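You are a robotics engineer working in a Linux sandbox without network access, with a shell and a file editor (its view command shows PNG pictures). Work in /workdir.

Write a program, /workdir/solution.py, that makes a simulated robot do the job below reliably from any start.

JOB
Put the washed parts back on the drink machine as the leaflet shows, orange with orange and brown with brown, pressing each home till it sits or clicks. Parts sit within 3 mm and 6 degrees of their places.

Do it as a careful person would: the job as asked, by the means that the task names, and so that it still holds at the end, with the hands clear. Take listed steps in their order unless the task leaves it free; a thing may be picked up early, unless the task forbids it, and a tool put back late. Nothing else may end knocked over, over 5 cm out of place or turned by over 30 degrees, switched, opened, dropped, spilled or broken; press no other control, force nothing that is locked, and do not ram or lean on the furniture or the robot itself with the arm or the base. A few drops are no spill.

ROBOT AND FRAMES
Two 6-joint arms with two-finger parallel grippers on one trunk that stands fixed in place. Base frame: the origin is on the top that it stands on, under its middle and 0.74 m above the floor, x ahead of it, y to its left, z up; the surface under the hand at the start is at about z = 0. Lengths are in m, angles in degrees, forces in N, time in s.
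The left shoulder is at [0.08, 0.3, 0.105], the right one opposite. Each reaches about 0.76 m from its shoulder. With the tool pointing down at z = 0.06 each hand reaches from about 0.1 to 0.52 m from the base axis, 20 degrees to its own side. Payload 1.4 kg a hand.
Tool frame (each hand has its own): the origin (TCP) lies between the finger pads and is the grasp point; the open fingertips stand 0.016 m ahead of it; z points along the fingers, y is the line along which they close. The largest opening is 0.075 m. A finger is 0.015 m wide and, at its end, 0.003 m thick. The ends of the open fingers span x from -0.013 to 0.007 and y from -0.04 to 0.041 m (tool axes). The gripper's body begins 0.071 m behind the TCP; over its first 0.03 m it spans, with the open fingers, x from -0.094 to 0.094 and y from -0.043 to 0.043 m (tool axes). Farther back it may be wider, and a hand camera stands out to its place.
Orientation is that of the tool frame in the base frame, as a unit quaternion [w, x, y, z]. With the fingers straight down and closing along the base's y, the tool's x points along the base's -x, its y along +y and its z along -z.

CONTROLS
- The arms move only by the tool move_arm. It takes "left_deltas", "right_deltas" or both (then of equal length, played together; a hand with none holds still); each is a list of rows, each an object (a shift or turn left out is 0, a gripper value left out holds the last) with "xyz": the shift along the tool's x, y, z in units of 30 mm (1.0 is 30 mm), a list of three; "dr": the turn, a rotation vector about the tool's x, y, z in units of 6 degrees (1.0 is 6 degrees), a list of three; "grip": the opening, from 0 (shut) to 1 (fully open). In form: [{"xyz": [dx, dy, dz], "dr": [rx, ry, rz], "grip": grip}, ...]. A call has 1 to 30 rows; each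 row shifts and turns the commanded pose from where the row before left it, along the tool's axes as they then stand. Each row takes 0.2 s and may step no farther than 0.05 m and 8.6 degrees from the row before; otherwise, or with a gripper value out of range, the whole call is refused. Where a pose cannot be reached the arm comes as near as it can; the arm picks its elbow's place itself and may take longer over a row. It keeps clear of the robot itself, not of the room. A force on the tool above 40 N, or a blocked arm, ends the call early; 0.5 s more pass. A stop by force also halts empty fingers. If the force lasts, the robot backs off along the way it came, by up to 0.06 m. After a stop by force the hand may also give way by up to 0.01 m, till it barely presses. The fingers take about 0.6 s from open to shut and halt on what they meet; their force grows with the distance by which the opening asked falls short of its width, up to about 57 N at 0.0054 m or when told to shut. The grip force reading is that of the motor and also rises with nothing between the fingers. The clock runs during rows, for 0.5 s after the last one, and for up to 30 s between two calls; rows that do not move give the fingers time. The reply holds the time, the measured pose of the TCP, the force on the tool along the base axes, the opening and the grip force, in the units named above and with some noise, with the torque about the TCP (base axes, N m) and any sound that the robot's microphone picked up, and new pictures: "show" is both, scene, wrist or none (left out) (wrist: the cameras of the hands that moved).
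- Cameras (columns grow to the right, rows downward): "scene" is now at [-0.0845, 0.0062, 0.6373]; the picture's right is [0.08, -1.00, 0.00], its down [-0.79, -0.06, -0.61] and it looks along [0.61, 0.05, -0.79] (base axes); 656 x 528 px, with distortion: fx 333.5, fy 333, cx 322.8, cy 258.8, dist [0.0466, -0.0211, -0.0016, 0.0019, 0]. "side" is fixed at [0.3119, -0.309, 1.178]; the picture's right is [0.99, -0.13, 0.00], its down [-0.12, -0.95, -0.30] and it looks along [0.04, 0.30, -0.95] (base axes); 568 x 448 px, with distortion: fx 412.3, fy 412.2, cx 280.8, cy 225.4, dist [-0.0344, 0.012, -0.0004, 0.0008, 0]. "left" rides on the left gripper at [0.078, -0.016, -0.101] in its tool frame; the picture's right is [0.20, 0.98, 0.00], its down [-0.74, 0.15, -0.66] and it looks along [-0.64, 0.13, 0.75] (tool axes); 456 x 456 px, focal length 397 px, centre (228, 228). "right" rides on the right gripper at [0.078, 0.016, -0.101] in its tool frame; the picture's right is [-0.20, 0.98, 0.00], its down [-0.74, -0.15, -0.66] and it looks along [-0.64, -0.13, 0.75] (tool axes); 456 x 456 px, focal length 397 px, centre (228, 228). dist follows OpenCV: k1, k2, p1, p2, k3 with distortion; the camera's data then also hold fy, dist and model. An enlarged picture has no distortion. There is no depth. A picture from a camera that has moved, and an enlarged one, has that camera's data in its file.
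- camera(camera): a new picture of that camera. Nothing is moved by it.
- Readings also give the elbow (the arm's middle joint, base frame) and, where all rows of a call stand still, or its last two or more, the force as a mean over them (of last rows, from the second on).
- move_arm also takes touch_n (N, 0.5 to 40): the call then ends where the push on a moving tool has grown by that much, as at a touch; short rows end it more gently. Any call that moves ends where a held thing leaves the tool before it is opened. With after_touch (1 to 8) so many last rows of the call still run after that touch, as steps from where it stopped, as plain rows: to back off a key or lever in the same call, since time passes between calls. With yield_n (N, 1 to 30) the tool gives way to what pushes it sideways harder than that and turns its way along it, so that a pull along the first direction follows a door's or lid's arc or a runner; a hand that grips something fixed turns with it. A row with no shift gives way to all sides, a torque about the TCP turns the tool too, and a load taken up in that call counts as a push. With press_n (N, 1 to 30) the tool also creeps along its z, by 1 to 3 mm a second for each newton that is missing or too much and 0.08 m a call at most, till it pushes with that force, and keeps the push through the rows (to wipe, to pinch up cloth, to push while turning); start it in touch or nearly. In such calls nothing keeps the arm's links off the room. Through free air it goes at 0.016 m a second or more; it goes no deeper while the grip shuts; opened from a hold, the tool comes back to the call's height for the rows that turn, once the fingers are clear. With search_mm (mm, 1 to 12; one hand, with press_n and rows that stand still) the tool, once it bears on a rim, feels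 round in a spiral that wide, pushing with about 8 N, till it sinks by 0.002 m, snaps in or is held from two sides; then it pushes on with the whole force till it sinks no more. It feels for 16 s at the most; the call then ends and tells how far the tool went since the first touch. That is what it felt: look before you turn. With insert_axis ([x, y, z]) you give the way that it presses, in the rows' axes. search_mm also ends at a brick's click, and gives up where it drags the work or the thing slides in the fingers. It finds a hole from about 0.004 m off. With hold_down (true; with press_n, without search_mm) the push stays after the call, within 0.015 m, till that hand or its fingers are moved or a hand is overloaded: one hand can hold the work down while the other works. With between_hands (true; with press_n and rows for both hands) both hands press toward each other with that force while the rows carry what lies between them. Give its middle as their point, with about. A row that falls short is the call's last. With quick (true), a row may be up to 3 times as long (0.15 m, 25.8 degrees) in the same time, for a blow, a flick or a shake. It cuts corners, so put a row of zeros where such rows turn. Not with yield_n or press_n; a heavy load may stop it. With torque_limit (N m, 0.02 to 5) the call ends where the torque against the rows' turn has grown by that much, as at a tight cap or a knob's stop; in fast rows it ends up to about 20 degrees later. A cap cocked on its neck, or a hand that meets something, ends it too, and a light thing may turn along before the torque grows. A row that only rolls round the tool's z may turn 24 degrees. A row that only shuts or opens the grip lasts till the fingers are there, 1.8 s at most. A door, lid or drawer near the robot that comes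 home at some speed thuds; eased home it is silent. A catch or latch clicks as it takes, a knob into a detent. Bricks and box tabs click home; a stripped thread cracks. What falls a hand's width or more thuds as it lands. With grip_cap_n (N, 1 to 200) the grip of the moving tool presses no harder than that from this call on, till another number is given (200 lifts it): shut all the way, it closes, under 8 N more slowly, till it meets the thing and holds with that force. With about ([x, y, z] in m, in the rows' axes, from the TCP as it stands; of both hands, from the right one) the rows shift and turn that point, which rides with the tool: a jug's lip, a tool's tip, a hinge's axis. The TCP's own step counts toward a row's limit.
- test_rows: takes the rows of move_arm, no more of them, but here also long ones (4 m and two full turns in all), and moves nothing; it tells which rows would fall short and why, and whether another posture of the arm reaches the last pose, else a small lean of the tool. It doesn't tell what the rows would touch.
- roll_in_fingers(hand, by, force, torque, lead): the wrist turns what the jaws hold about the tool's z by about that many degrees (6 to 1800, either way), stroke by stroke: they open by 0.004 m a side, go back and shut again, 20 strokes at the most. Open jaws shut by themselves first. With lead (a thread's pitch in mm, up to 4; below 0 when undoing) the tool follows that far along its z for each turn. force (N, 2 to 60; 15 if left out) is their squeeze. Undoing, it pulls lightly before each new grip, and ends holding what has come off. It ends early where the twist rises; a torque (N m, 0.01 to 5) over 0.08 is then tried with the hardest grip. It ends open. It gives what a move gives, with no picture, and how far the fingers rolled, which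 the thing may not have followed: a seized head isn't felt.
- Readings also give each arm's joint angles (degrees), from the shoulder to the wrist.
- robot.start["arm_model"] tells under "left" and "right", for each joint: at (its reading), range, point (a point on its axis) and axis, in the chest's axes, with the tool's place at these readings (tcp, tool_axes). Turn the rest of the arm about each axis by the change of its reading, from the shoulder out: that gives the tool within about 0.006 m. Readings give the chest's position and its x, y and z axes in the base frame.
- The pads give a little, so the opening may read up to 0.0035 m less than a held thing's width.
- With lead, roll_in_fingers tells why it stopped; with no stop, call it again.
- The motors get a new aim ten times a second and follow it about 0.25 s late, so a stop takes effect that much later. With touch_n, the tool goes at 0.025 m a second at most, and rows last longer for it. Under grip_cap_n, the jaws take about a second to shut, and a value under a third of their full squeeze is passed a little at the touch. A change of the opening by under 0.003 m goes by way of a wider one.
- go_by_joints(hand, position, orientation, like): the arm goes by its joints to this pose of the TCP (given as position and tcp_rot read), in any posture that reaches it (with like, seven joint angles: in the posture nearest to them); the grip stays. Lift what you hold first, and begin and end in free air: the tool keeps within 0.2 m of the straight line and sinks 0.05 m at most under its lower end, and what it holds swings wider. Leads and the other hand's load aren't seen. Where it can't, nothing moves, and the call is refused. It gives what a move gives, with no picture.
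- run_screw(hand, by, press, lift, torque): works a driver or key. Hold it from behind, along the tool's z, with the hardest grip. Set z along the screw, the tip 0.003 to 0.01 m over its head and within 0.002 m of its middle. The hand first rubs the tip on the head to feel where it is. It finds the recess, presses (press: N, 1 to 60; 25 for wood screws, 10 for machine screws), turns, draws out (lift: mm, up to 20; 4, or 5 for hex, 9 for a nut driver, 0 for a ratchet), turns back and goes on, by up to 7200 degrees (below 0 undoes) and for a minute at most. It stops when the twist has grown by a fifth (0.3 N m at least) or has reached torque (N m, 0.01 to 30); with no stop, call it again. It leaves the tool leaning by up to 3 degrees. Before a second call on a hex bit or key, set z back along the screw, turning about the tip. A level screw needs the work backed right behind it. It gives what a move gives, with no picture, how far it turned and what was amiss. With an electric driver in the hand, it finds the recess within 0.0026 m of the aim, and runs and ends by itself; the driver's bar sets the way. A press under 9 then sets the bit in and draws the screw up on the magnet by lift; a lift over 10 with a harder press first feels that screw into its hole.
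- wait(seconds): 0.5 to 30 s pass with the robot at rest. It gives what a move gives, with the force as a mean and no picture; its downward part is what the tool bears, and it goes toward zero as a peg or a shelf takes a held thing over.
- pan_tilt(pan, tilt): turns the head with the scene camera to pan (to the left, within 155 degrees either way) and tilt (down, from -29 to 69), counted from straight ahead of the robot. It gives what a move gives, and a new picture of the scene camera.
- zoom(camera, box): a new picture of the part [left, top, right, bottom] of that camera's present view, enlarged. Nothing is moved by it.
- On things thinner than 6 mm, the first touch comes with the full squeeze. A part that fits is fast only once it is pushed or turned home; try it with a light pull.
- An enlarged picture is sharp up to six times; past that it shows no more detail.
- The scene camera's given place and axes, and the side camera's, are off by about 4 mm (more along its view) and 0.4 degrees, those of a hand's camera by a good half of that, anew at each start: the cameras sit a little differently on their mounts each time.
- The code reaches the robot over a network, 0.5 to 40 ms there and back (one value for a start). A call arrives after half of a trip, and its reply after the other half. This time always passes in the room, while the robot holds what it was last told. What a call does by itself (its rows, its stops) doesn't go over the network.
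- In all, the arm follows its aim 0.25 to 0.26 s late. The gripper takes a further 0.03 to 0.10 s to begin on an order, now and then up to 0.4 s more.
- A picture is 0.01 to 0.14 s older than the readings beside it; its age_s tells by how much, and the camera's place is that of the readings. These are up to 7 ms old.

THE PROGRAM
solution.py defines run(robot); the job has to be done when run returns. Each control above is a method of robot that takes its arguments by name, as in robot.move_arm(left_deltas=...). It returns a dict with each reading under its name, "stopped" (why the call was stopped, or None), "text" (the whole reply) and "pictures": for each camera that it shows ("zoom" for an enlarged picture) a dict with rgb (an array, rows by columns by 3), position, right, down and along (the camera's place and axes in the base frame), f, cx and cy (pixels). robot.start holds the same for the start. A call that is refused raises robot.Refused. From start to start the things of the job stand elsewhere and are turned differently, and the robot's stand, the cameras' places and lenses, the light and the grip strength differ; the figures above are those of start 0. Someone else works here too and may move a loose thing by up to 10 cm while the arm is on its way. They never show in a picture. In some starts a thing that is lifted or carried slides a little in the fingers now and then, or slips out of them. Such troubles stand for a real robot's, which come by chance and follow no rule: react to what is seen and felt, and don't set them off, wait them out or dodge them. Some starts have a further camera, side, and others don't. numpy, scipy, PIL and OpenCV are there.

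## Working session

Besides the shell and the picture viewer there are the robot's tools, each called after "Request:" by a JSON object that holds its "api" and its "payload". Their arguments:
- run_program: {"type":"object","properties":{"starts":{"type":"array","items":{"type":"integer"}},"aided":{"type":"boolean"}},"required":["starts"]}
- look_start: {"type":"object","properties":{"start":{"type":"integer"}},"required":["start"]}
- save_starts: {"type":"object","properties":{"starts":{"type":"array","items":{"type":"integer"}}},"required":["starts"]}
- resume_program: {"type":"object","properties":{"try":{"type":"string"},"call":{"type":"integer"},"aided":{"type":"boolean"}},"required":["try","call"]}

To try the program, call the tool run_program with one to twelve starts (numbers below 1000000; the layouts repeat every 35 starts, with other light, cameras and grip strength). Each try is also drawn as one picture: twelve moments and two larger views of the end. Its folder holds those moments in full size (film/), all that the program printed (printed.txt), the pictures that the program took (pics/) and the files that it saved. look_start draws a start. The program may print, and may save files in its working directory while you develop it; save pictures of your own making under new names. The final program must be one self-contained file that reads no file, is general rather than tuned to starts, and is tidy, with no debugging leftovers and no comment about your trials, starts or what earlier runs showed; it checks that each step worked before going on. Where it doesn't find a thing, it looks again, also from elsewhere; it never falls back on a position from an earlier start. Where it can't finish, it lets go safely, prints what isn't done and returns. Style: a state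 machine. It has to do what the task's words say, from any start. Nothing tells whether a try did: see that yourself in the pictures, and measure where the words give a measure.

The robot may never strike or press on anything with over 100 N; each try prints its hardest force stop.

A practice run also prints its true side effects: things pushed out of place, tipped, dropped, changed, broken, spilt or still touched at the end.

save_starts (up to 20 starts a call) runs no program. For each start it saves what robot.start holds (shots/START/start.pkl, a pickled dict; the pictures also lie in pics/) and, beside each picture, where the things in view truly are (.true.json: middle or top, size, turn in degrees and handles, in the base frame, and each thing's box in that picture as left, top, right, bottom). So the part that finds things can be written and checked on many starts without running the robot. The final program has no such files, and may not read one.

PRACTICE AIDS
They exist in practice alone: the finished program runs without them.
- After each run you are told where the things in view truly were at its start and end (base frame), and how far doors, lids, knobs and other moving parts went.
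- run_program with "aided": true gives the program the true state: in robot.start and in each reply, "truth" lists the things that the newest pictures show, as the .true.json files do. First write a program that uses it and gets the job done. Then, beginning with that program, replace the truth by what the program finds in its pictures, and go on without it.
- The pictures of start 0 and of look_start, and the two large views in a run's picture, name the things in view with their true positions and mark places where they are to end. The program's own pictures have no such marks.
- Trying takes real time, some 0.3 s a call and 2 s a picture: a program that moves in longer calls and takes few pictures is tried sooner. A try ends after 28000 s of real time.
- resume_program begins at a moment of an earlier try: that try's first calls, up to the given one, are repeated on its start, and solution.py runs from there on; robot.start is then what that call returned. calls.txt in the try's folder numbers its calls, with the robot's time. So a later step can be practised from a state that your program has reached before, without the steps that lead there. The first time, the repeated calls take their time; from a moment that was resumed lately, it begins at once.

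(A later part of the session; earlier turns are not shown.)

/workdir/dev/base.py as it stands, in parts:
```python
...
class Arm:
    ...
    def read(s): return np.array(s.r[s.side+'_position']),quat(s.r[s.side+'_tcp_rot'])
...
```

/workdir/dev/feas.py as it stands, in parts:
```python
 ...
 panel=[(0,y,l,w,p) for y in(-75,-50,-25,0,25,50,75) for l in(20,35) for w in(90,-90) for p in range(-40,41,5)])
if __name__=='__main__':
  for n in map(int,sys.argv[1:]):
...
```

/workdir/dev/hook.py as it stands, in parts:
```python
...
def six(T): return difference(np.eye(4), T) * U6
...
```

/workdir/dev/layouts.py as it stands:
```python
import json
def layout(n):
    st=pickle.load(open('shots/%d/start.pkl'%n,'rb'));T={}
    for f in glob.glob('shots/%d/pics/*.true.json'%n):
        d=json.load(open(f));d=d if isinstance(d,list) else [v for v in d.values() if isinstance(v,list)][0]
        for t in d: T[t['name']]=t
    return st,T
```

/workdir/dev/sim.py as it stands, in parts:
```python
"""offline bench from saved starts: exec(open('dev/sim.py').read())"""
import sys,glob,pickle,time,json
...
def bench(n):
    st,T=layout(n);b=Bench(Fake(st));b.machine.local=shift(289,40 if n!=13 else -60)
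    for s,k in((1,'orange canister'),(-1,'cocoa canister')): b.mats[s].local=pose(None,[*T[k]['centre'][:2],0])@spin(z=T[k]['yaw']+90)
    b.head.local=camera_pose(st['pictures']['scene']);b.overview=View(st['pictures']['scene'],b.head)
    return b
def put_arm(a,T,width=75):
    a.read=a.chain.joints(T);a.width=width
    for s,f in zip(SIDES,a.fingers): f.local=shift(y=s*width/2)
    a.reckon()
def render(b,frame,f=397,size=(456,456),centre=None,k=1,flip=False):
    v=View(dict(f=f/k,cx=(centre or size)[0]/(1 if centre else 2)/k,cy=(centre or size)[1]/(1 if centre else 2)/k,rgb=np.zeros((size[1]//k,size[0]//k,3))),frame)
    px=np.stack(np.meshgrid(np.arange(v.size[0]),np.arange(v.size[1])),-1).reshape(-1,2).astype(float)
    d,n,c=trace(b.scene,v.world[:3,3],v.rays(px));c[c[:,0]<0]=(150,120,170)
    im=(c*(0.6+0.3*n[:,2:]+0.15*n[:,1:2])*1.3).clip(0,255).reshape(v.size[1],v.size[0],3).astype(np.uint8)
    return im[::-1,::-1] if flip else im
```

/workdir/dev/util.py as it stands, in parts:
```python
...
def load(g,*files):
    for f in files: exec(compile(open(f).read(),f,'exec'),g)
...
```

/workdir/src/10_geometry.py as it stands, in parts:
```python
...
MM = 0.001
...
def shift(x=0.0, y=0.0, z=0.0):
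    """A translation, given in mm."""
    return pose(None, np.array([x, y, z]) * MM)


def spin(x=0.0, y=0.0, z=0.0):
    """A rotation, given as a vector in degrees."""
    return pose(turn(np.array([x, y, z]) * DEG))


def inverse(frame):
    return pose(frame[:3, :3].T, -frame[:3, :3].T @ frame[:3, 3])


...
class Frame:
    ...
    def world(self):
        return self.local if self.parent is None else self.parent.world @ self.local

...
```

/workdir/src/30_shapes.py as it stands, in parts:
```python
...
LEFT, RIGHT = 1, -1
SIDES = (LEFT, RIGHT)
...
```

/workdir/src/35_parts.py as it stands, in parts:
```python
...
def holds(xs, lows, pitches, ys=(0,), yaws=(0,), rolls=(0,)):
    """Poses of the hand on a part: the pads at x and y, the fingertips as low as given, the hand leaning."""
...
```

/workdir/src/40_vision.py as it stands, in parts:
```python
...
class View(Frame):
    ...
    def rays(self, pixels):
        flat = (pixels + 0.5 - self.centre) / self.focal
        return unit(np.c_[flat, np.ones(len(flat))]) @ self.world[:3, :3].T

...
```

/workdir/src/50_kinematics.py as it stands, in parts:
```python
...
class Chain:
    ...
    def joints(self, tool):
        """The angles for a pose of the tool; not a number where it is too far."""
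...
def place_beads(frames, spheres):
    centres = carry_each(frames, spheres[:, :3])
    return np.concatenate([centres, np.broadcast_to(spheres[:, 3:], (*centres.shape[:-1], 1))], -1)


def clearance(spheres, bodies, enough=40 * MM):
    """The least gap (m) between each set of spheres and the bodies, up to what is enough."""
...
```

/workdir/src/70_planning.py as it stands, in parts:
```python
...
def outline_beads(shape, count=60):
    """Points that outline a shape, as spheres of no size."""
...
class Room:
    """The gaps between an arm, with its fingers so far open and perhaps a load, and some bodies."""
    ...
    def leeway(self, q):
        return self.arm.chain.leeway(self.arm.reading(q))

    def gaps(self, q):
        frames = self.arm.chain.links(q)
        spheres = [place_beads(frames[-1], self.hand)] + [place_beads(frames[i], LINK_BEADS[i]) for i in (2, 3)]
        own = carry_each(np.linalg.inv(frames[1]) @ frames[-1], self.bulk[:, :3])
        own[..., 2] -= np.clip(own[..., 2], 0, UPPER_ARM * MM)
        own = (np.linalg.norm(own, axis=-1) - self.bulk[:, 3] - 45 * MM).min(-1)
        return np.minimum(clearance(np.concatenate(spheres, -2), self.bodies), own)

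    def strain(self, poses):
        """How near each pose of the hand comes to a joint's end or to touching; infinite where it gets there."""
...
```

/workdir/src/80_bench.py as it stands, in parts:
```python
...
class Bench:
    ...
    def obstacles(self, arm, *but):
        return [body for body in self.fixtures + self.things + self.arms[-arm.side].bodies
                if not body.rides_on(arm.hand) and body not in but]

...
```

View /workdir/pics/a.png

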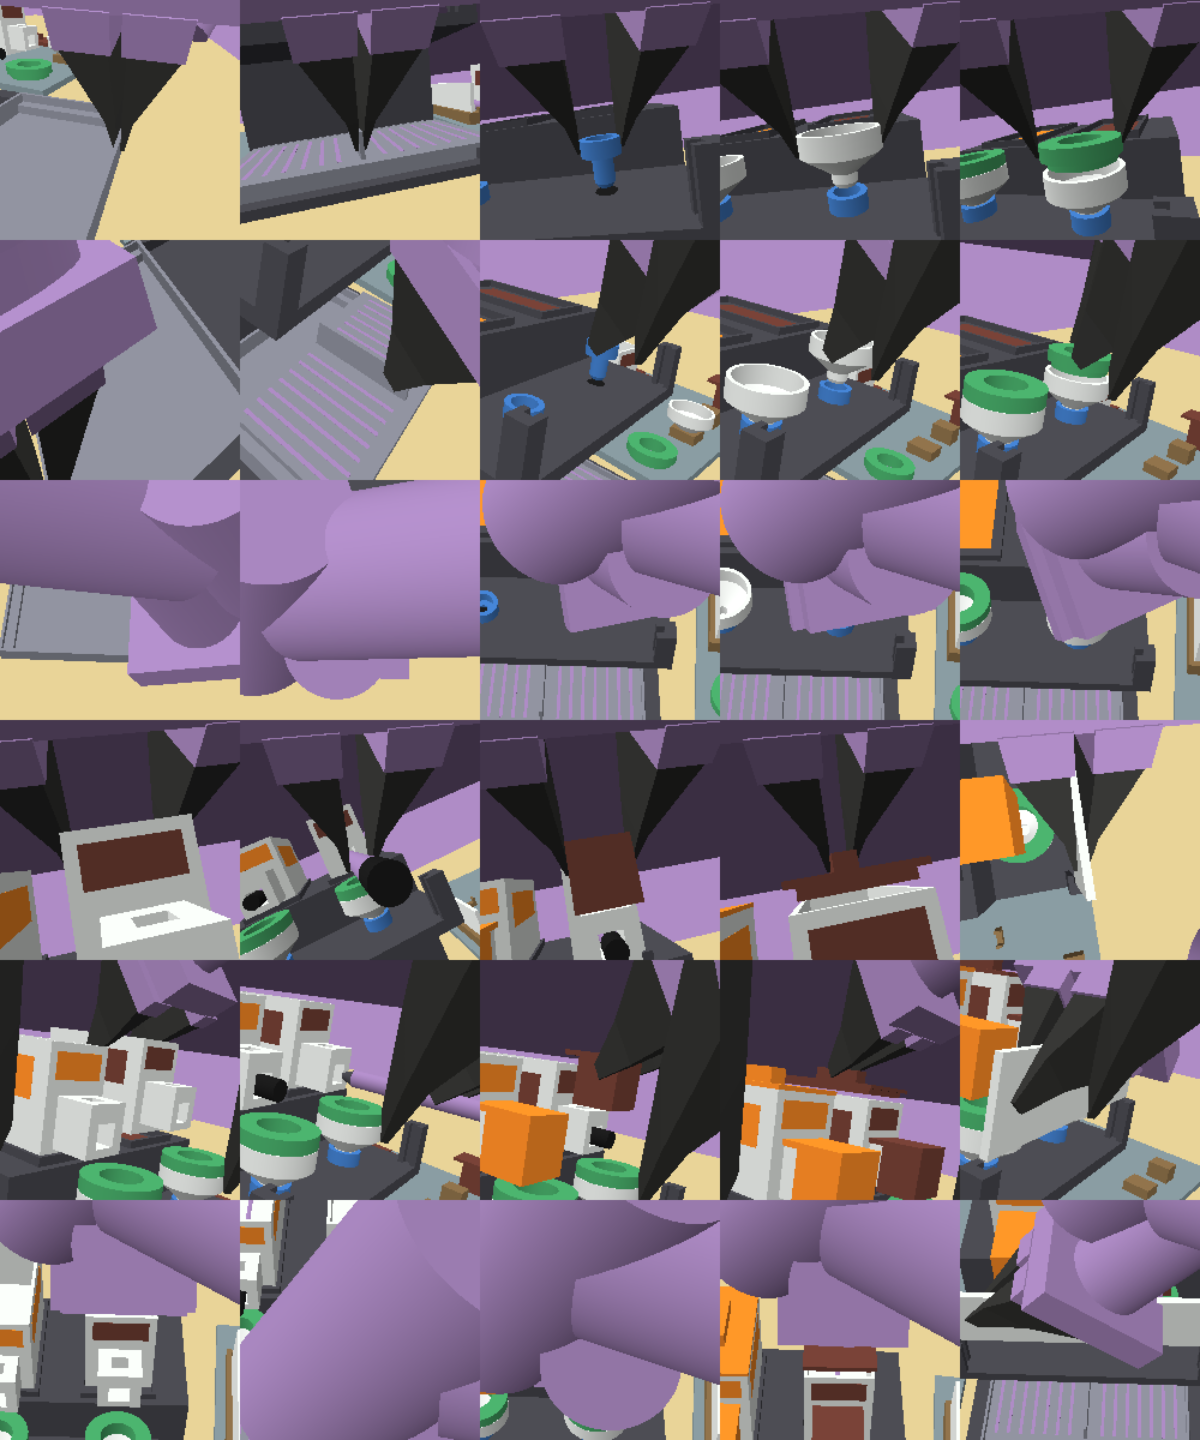

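```bash
cd /workdir && cat > dev/feas3.py <<'E'
exec(open('dev/sim.py').read())
def hand_at(x,y,z,yaw=0,pitch=0): return shift(x,y,z)@spin(z=yaw)@spin(y=180-pitch)
def about(pt,**k): return shift(*pt)@spin(**k)@inverse(shift(*pt))
def study(name,stations,opening,sides,**fam):
    keys=list(product(*(fam.get(k,(0,)) for k in('xs','ys','lows','yaws','pitches','rolls'))));H=holds(**fam)
    for n in (3,13):
        b=bench(n)
        for p in b.parts:
            if p.name==name: break
            p.parent=b.machine;p.local=p.home
        for s in sides:
            p=next(q for q in b.parts if q.name==name and (q.side==s or len(q.kind.sides)==1))
            a=b.arms[s];put_arm(b.arms[-s],hand_at(150,-470*s,190,-50*s,15));room=Room(a,b.obstacles(a,p),opening)
            P=b.machine.world@p.home@np.array(stations)[:,None]@H;q=a.chain.joints(P);lee=room.leeway(q).min(0);gap=np.full(len(H),-9.);ok=lee>0
            if ok.any(): gap[ok]=room.gaps(q[:,ok]).min(0)/MM
            sc=np.minimum(lee*2,gap);print(name,n,s,[(keys[i],int(lee[i]),int(gap[i])) for i in np.argsort(-sc)[:4]])
if __name__=='__main__':
  for t in (8,12):
    study('grille',[shift(-40,0,12)@about((-43.6,0,0),y=-t),shift(3,0,12)@about((-43.6,0,0),y=-t),about((-43.6,0,0),y=-t)],10,SIDES,xs=(-33,-28),lows=(6,9),pitches=range(30,56,5))
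  study('panel',[shift(z=41),shift()],14,SIDES,xs=range(-75,76,25),lows=(15,25,35,42),pitches=range(-50,51,5))
  study('pan',[shift(-115,0,4),shift(-45,0,0)],14,SIDES,xs=[-46.3],lows=[4.5],pitches=range(-10,41,10),ys=range(-60,61,20),yaws=(90,-90))
  study('pan',[shift(-55),shift(0)],0,SIDES,xs=[-55],lows=[3],pitches=range(20,61,5),yaws=range(-60,61,15),rolls=(-15,0,15))
  study('auger',[shift(-145),shift(-75)],24,SIDES,xs=(-35,-20,-5,10),lows=[-5],pitches=range(10,61,10),rolls=(-15,0,15))
  study('auger',[shift(-80),shift(-5)],24,SIDES,xs=(-68,),lows=[-5],pitches=range(10,61,10),rolls=(-15,0,15))
  study('auger',[shift(-80),shift(0)],0,SIDES,xs=(-82,),lows=[-5],pitches=range(10,81,10),yaws=range(-45,46,15))
E
python3 dev/feas3.py
```

```text
grille 3 1 [((-28, 0, 9, 0, 40, 0), 25, -3), ((-28, 0, 9, 0, 35, 0), 31, -3), ((-33, 0, 9, 0, 35, 0), 31, -3), ((-33, 0, 6, 0, 35, 0), 31, -3)]
grille 3 -1 [((-33, 0, 9, 0, 50, 0), 15, 6), ((-33, 0, 6, 0, 50, 0), 15, 5), ((-28, 0, 9, 0, 50, 0), 15, 4), ((-28, 0, 6, 0, 50, 0), 15, 3)]
grille 13 1 [((-33, 0, 9, 0, 50, 0), 15, 6), ((-33, 0, 6, 0, 50, 0), 15, 5), ((-28, 0, 9, 0, 50, 0), 15, 4), ((-28, 0, 6, 0, 50, 0), 15, 3)]
grille 13 -1 [((-28, 0, 6, 0, 50, 0), 15, 3), ((-28, 0, 9, 0, 50, 0), 15, 3), ((-33, 0, 6, 0, 50, 0), 15, 0), ((-28, 0, 6, 0, 45, 0), 20, 0)]
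grille 3 1 [((-33, 0, 9, 0, 35, 0), 26, -1), ((-28, 0, 9, 0, 35, 0), 26, -2), ((-28, 0, 9, 0, 30, 0), 32, -2), ((-33, 0, 9, 0, 30, 0), 32, -3)]
grille 3 -1 [((-33, 0, 9, 0, 45, 0), 16, 6), ((-33, 0, 6, 0, 45, 0), 16, 4), ((-33, 0, 9, 0, 40, 0), 21, 4), ((-28, 0, 6, 0, 45, 0), 16, 4)]
grille 13 1 [((-33, 0, 9, 0, 45, 0), 16, 6), ((-33, 0, 6, 0, 45, 0), 16, 4), ((-33, 0, 9, 0, 40, 0), 21, 4), ((-28, 0, 6, 0, 45, 0), 16, 4)]
grille 13 -1 [((-28, 0, 6, 0, 45, 0), 16, 2), ((-28, 0, 9, 0, 45, 0), 16, 2), ((-28, 0, 6, 0, 40, 0), 21, 0), ((-28, 0, 9, 0, 50, 0), 11, 0)]
panel 3 1 [((0, 0, 42, 0, 20, 0), 4, 6), ((-75, 0, 42, 0, 50, 0), 18, 6), ((0, 0, 42, 0, 25, 0), 9, 5), ((0, 0, 35, 0, 20, 0), 6, 5)]
panel 3 -1 [((75, 0, 35, 0, -40, 0), -11, -9), ((75, 0, 15, 0, -40, 0), -11, -9), ((75, 0, 42, 0, -40, 0), -11, -9), ((75, 0, 25, 0, -40, 0), -11, -9)]
panel 13 1 [((-75, 0, 42, 0, 50, 0), 37, 6), ((0, 0, 42, 0, 30, 0), 14, 5), ((0, 0, 42, 0, 25, 0), 6, 5), ((-75, 0, 42, 0, 45, 0), 31, 5)]
panel 13 -1 [((75, 0, 42, 0, -25, 0), 2, 4), ((75, 0, 35, 0, -25, 0), 3, 4), ((75, 0, 42, 0, -30, 0), 4, 4), ((75, 0, 42, 0, -35, 0), 6, 3)]
pan 3 1 [((-46.3, 20, 4.5, -90, 30, 0), 14, 11), ((-46.3, -60, 4.5, -90, 40, 0), 18, 11), ((-46.3, -40, 4.5, -90, 30, 0), 25, 11), ((-46.3, 20, 4.5, -90, 40, 0), 5, 11)]
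pan 3 -1 [((-46.3, 0, 4.5, 90, 30, 0), 33, 11), ((-46.3, 60, 4.5, 90, 30, 0), 47, 11), ((-46.3, -40, 4.5, 90, 10, 0), 41, 11), ((-46.3, -60, 4.5, 90, 40, 0), 11, 11)]
pan 13 1 [((-46.3, -60, 4.5, -90, 30, 0), 52, 11), ((-46.3, -20, 4.5, -90, 40, 0), 30, 11), ((-46.3, 0, 4.5, -90, 40, 0), 26, 11), ((-46.3, 60, 4.5, -90, 30, 0), 25, 11)]
pan 13 -1 [((-46.3, 20, 4.5, 90, 20, 0), 27, 11), ((-46.3, -20, 4.5, 90, 30, 0), 12, 11), ((-46.3, 0, 4.5, 90, 30, 0), 14, 11), ((-46.3, 20, 4.5, 90, 30, 0), 18, 11)]
pan 3 1 [((-55, 0, 3, -30, 50, 0), 9, 3), ((-55, 0, 3, -45, 50, 0), 2, 2), ((-55, 0, 3, -45, 50, 15), 17, 2), ((-55, 0, 3, -30, 50, 15), 23, 2)]
pan 3 -1 [((-55, 0, 3, -15, 50, 0), 6, 3), ((-55, 0, 3, -15, 45, 0), 10, 3), ((-55, 0, 3, -15, 45, 15), 11, 2), ((-55, 0, 3, -15, 50, 15), 6, 2)]
pan 13 1 [((-55, 0, 3, 15, 50, 0), 6, 3), ((-55, 0, 3, 0, 45, 0), 28, 3), ((-55, 0, 3, 15, 45, 0), 10, 3), ((-55, 0, 3, 0, 50, 0), 23, 3)]
pan 13 -1 [((-55, 0, 3, 15, 45, 0), 16, 3), ((-55, 0, 3, 15, 50, 0), 12, 3), ((-55, 0, 3, 30, 50, 0), 5, 3), ((-55, 0, 3, 15, 45, -15), 30, 2)]
auger 3 1 [((-20, 0, -5, 0, 40, 0), 8, 16), ((-20, 0, -5, 0, 60, 0), 8, 16), ((-20, 0, -5, 0, 50, 0), 9, 16), ((-35, 0, -5, 0, 10, -15), 10, 13)]
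auger 3 -1 [((-20, 0, -5, 0, 50, 0), 8, 16), ((-20, 0, -5, 0, 60, 0), 9, 16), ((-35, 0, -5, 0, 10, 15), 12, 13), ((-20, 0, -5, 0, 60, 15), 13, 12)]
auger 13 1 [((-20, 0, -5, 0, 60, 0), 8, 16), ((-20, 0, -5, 0, 50, 0), 7, 16), ((-35, 0, -5, 0, 10, -15), 11, 13), ((-20, 0, -5, 0, 40, -15), 23, 12)]
auger 13 -1 [((-20, 0, -5, 0, 40, 0), 8, 16), ((-20, 0, -5, 0, 50, 0), 9, 16), ((-20, 0, -5, 0, 60, 0), 8, 16), ((-35, 0, -5, 0, 10, 15), 9, 13)]
auger 3 1 [((-68, 0, -5, 0, 50, 0), 14, 0), ((-68, 0, -5, 0, 60, -15), 16, 0), ((-68, 0, -5, 0, 60, 15), 2, 0), ((-68, 0, -5, 0, 60, 0), 13, 0)]
auger 3 -1 [((-68, 0, -5, 0, 50, 0), 12, 0), ((-68, 0, -5, 0, 60, 0), 13, 0), ((-68, 0, -5, 0, 60, 15), 15, 0), ((-68, 0, -5, 0, 50, 15), 27, 0)]
auger 13 1 [((-68, 0, -5, 0, 50, 0), 11, 0), ((-68, 0, -5, 0, 60, 0), 13, 0), ((-68, 0, -5, 0, 60, -15), 15, 0), ((-68, 0, -5, 0, 40, -15), 26, 0)]
auger 13 -1 [((-68, 0, -5, 0, 50, 0), 14, 0), ((-68, 0, -5, 0, 60, 0), 14, 0), ((-68, 0, -5, 0, 60, 15), 17, 0), ((-68, 0, -5, 0, 60, -15), 3, 0)]
auger 3 1 [((-82, 0, -5, -45, 80, 0), 7, 11), ((-82, 0, -5, -45, 70, 0), 17, 10), ((-82, 0, -5, -30, 80, 0), 9, 10), ((-82, 0, -5, -45, 60, 0), 27, 10)]
auger 3 -1 [((-82, 0, -5, 45, 80, 0), 11, 11), ((-82, 0, -5, 45, 70, 0), 23, 10), ((-82, 0, -5, 30, 80, 0), 15, 10), ((-82, 0, -5, 45, 60, 0), 34, 10)]
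auger 13 1 [((-82, 0, -5, -45, 80, 0), 14, 11), ((-82, 0, -5, -45, 70, 0), 25, 10), ((-82, 0, -5, -30, 80, 0), 15, 10), ((-82, 0, -5, -45, 60, 0), 36, 10)]
auger 13 -1 [((-82, 0, -5, 45, 80, 0), 7, 11), ((-82, 0, -5, 45, 70, 0), 17, 10), ((-82, 0, -5, 30, 80, 0), 8, 10), ((-82, 0, -5, 45, 60, 0), 26, 10)]
```

```bash
cd /workdir && cat > dev/feas4.py <<'E'
exec(open('dev/feas3.py').read().split("if __name__")[0])
fam=dict(xs=(-85,-75,-60,-45,-30,-15,0),lows=(25,40),pitches=range(15,66,5))
keys=list(product(fam['xs'],fam['lows'],fam['pitches']));H=holds(**fam)
for n in range(20):
    b=bench(n)
    for p in b.parts[:-1]: p.parent=b.machine;p.local=p.home
    p=b.parts[-1];a=b.arms[LEFT];put_arm(b.arms[RIGHT],hand_at(150,-470,190,-50,15));room=Room(a,b.obstacles(a,p),16)
    R=[]
    for P in (np.array([p.world,shift(z=25)@p.world]),b.machine.world@p.home@np.array([shift(z=41),shift()])):
        q=a.chain.joints(P[:,None]@H);lee=room.leeway(q).min(0);gap=np.full(len(H),-9.);ok=lee>0
        if ok.any(): gap[ok]=room.gaps(q[:,ok]).min(0)/MM
        R+=[lee,gap]
    sc=np.min(R,0);print(n,six(p.world)[[0,1,5]].round(),[(keys[i],[int(r[i]) for r in R]) for i in np.argsort(-sc)[:3]])
    if n==3:
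        print(np.array(R[2]).reshape(7,2,-1)[:,1].round());print(np.array(R[3]).reshape(7,2,-1)[:,1].round())
E
python3 dev/feas4.py
```

```text
0 [ 463. -140.    0.] [((-85, 40, 50), [28, 16, 16, 8]), ((-85, 40, 45), [20, 24, 14, 8]), ((-85, 40, 40), [11, 24, 12, 8])]
1 [ 482. -124.   -2.] [((-85, 40, 40), [21, 4, 12, 8]), ((-75, 40, 50), [32, 4, 19, 4]), ((-85, 40, 45), [29, 3, 14, 8])]
2 [ 420. -134.   -3.] [((-85, 40, 50), [28, 11, 16, 8]), ((-85, 40, 45), [33, 11, 14, 8]), ((-85, 40, 40), [30, 12, 12, 8])]
3 [ 435. -142.   -6.] [((-85, 40, 50), [31, 11, 16, 8]), ((-85, 40, 45), [35, 11, 14, 8]), ((-85, 40, 40), [29, 12, 12, 8])]
[[-1.  2.  5.  7. 10. 12. 14. 16. 18. 16. 10.]
 [-1.  2.  5.  8. 11. 14. 17. 19. 22. 17. 11.]
 [-0.  3.  7. 10. 13. 17. 20. 23. 24. 19. 13.]
 [-0.  4.  8. 11. 15. 19. 23. 27. 26. 21. 16.]
 [ 0.  4.  8. 13. 17. 21. 25. 30. 28. 23. 18.]
 [-0.  5.  9. 14. 18. 23. 28. 32. 30. 25. 20.]
 [-0.  5. 10. 15. 19. 24. 30. 35. 32. 27. 23.]]
[[-9.  5.  5.  6.  7.  8.  8.  8.  8.  8.  8.]
 [-9.  3.  3.  3.  3.  3.  4.  5.  6.  5.  5.]
 [-9.  0.  0.  0.  1.  1.  1.  0.  0.  0.  0.]
 [-9. -0. -0. -0. -0. -0. -1. -1. -1. -1. -1.]
 [ 2.  2.  2.  1.  1.  1.  1.  1.  1. -0. -1.]
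 [-9.  5.  5.  5.  3.  2.  1.  1.  1.  1.  1.]
 [-9.  5.  5.  5.  3.  2.  1.  1. -4. -5. -4.]]
4 [ 455. -135.    2.] [((-85, 40, 50), [27, 18, 16, 8]), ((-85, 40, 45), [20, 23, 14, 8]), ((-85, 40, 40), [12, 23, 12, 8])]
5 [ 440. -135.    7.] [((-85, 40, 50), [16, 24, 16, 8]), ((-85, 40, 45), [8, 24, 14, 8]), ((-85, 40, 55), [20, 24, 18, 7])]
6 [ 453. -138.   -4.] [((-85, 40, 50), [31, 12, 16, 8]), ((-85, 40, 45), [32, 12, 14, 8]), ((-85, 40, 40), [24, 13, 12, 8])]
7 [ 446. -133.    7.] [((-85, 40, 50), [16, 24, 16, 8]), ((-85, 40, 45), [9, 24, 14, 8]), ((-85, 40, 55), [20, 24, 18, 7])]
8 [ 370. -144.    0.] [((-85, 40, 50), [25, 24, 16, 8]), ((-85, 40, 45), [27, 24, 14, 8]), ((-85, 40, 40), [22, 24, 12, 8])]
9 [ 378. -126.   -1.] [((-85, 40, 50), [26, 8, 16, 8]), ((-85, 40, 45), [31, 8, 14, 8]), ((-85, 40, 40), [28, 9, 12, 8])]
10 [ 356. -128.    0.] [((-85, 40, 50), [24, 13, 16, 8]), ((-85, 40, 45), [29, 13, 14, 8]), ((-85, 40, 40), [25, 13, 12, 8])]
11 [ 452. -150.   -4.] [((-85, 40, 50), [30, 16, 16, 8]), ((-85, 40, 45), [26, 24, 14, 8]), ((-85, 40, 40), [18, 24, 12, 8])]
12 [ 443. -117.    1.] [((-85, 40, 60), [18, 3, 15, 7]), ((-85, 40, 65), [14, 3, 9, 7]), ((-75, 40, 60), [19, 3, 16, 5])]
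13 [ 373. -238.    8.] [((-85, 25, 15), [-90, -9, 3, 1]), ((-85, 25, 20), [-90, -9, 8, 1]), ((-85, 25, 25), [-90, -9, 13, 1])]
14 [ 407. -108.    0.] [((-75, 25, 60), [18, -6, 16, 3]), ((-75, 40, 60), [18, -6, 16, 5]), ((-75, 40, 30), [21, -6, 8, 3])]
15 [ 412. -133.    1.] [((-85, 40, 50), [26, 19, 16, 8]), ((-85, 40, 45), [30, 19, 14, 8]), ((-85, 40, 40), [24, 19, 12, 8])]
16 [ 467. -133.   -4.] [((-85, 40, 40), [24, 8, 12, 8]), ((-85, 40, 45), [31, 7, 14, 8]), ((-85, 40, 50), [32, 7, 16, 8])]
17 [ 436. -147.   -2.] [((-85, 40, 50), [28, 24, 16, 8]), ((-85, 40, 45), [26, 24, 14, 8]), ((-85, 40, 40), [19, 24, 12, 8])]
18 [ 381. -122.    1.] [((-85, 40, 50), [25, 8, 16, 8]), ((-85, 40, 45), [30, 8, 14, 8]), ((-85, 40, 40), [26, 8, 12, 8])]
19 [ 416. -135.   -1.] [((-85, 40, 50), [27, 17, 16, 8]), ((-85, 40, 45), [32, 17, 14, 8]), ((-85, 40, 40), [26, 18, 12, 8])]
```

```bash
cd /workdir && cat > dev/feas5.py <<'E'
exec(open('dev/feas3.py').read().split("if __name__")[0])
f1=dict(xs=(0,30,60,85),lows=(35,),pitches=range(-20,41,10));k1=list(product(f1['xs'],f1['pitches']));H1=holds(**f1)
f2=dict(xs=(-85,),lows=(40,),pitches=(30,40,50));H2=holds(**f2)
rng=np.random.default_rng(0)
for n in (13,14,1):
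    b=bench(n)
    for p in b.parts[:-1]: p.parent=b.machine;p.local=p.home
    p=b.parts[-1];L,R=b.arms[LEFT],b.arms[RIGHT]
    fixed=[x for x in b.fixtures+b.things if x is not p]
    rR=Room(R,fixed,16);rL=Room(L,fixed,16)
    s=rR.strain(p.world@H1)+rR.strain(shift(z=25)@p.world@H1);print(n,[(k1[i],round(s[i],1)) for i in np.argsort(s)[:12]])
    for air in (0,1):
        S=np.array([b.machine.world@shift(rng.uniform(-250,50),rng.uniform(-300,300),air*rng.uniform(40,300))@spin(z=rng.uniform(-120,60))@spin(y=-air*rng.uniform(-20,40)) for _ in range(3000)])
        S=S[clearance(place_beads(S,outline_beads(p.shape)),fixed[1:])>.012]
        ok=np.flatnonzero(np.isfinite(s));a=rR.leeway(R.chain.joints(S[:,None]@H1[ok]));c=rL.leeway(L.chain.joints(S[:,None]@H2))
        sc=np.minimum(a[:,:,None],c[:,None]);out=[]
        for i in np.argsort(-sc.ravel())[:1500]:
            u,v,w=np.unravel_index(i,sc.shape)
            if sc[u,v,w]<6: break
            put_arm(R,S[u]@H1[ok[v]],16);g1=rR.gaps(R.read)
            if g1<.008: continue
            g=min(g1,Room(L,fixed+R.bodies,16).gaps(L.chain.joints(S[u]@H2[w])))/MM;out.append((min(g,sc[u,v,w]),six(S[u]).round(),k1[ok[v]],w,int(sc[u,v,w]),int(g)))
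        print(' air',air,len(out));[print('   ',*o[1:]) for o in sorted(out,key=lambda o:-o[0])[:3]]
E
time python3 dev/feas5.py
```

```text
13 [((0, 20), np.float64(0.8)), ((0, 30), np.float64(0.8)), ((30, 30), np.float64(0.8)), ((30, 40), np.float64(0.9)), ((60, 40), np.float64(0.9)), ((0, 40), np.float64(0.9)), ((30, 20), np.float64(0.9)), ((60, 30), np.float64(0.9)), ((0, 10), np.float64(1.0)), ((85, 40), np.float64(1.0)), ((85, 30), np.float64(1.2)), ((85, 20), np.float64(1.2))]
 air 0 835
    [ 138. -337.    0.   -0.   -0.  -94.] (85, 0) 2 22 25
    [ 154. -303.    0.    0.    0.  -86.] (85, 0) 1 20 26
    [ 154. -303.    0.    0.    0.  -86.] (85, 0) 2 20 26
 air 1 1219
    [ 301. -320.  144.  -13.  -38.  -35.] (30, 10) 0 28 30
    [ 301. -320.  144.  -13.  -38.  -35.] (60, 10) 0 28 30
    [ 301. -320.  144.  -13.  -38.  -35.] (85, 20) 0 28 30
14 [((85, 10), np.float64(8.4)), ((0, -20), np.float64(inf)), ((0, 0), np.float64(inf)), ((0, -10), np.float64(inf)), ((0, 20), np.float64(inf)), ((0, 30), np.float64(inf)), ((0, 40), np.float64(inf)), ((0, 10), np.float64(inf)), ((30, -10), np.float64(inf)), ((30, 0), np.float64(inf)), ((30, 10), np.float64(inf)), ((30, 20), np.float64(inf))]
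 air 0 98
    [ 182. -193.    0.    0.    0.  -88.] (85, 10) 1 16 18
    [ 182. -193.    0.    0.    0.  -88.] (85, 10) 2 16 18
    [ 182. -193.    0.    0.    0.  -88.] (85, 10) 0 16 18
 air 1 153
    [ 312. -219.  125.   -8.  -31.  -27.] (85, 10) 0 24 37
    [ 321. -156.   77.   -2.  -11.  -17.] (85, 10) 1 23 27
    [ 321. -156.   77.   -2.  -11.  -17.] (85, 10) 0 23 22
1 [((85, 40), np.float64(0.8)), ((60, 40), np.float64(0.8)), ((60, 30), np.float64(0.9)), ((85, 30), np.float64(1.0)), ((30, 20), np.float64(1.2)), ((30, 30), np.float64(1.3)), ((30, 40), np.float64(1.3)), ((0, 30), np.float64(1.4)), ((0, 40), np.float64(1.4)), ((0, 20), np.float64(1.4)), ((60, 20), np.float64(1.6)), ((0, 10), np.float64(1.8))]
 air 0 1340
    [ 218. -185.    0.    0.    0.  -66.] (60, 20) 2 25 25
    [ 218. -185.    0.    0.    0.  -66.] (85, 30) 2 25 25
    [ 208. -171.    0.    0.    0.  -64.] (60, 20) 1 24 24
 air 1 1397
    [ 298. -256.   41.   -2.   -6.  -29.] (60, 20) 1 38 38
    [ 298. -256.   41.   -2.   -6.  -29.] (85, 30) 1 35 35
    [ 298. -256.   41.   -2.   -6.  -29.] (0, 10) 1 30 32
real	0m29.377s
user	0m32.439s
sys	0m0.326s
```

```bash
cd /workdir
python3 - <<'E'
exec(open('dev/sim.py').read())
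b=bench(0);v=b.overview
for px in [(109,384),(225,388),(217,426),(104,418),(449,405),(580,414),(582,461),(455,446),(27,468),(656,527)]:
    r=v.rays(np.array([px],float))[0];e=v.world[:3,3];print(px,((e-r*e[2]/r[2])*1e3).round())
ims=[cv2.resize(pickle.load(open('shots/%d/start.pkl'%n,'rb'))['pictures']['scene']['rgb'],None,fx=.5,fy=.5) for n in range(20)]
cv2.imwrite('pics/a.png',np.vstack([np.hstack(ims[i:i+5]) for i in range(0,20,5)])[...,::-1])
E
```

```text
(109, 384) [ 79. 420.   0.]
(225, 388) [ 90. 202.   0.]
(217, 426) [ 25. 199.   0.]
(104, 418) [ 22. 401.   0.]
(449, 405) [  93. -208.    0.]
(580, 414) [  97. -438.    0.]
(582, 461) [  23. -413.    0.]
(455, 446) [  28. -209.    0.]
(27, 468) [-61. 490.   0.]
(656, 527) [ -56. -489.    0.]
```

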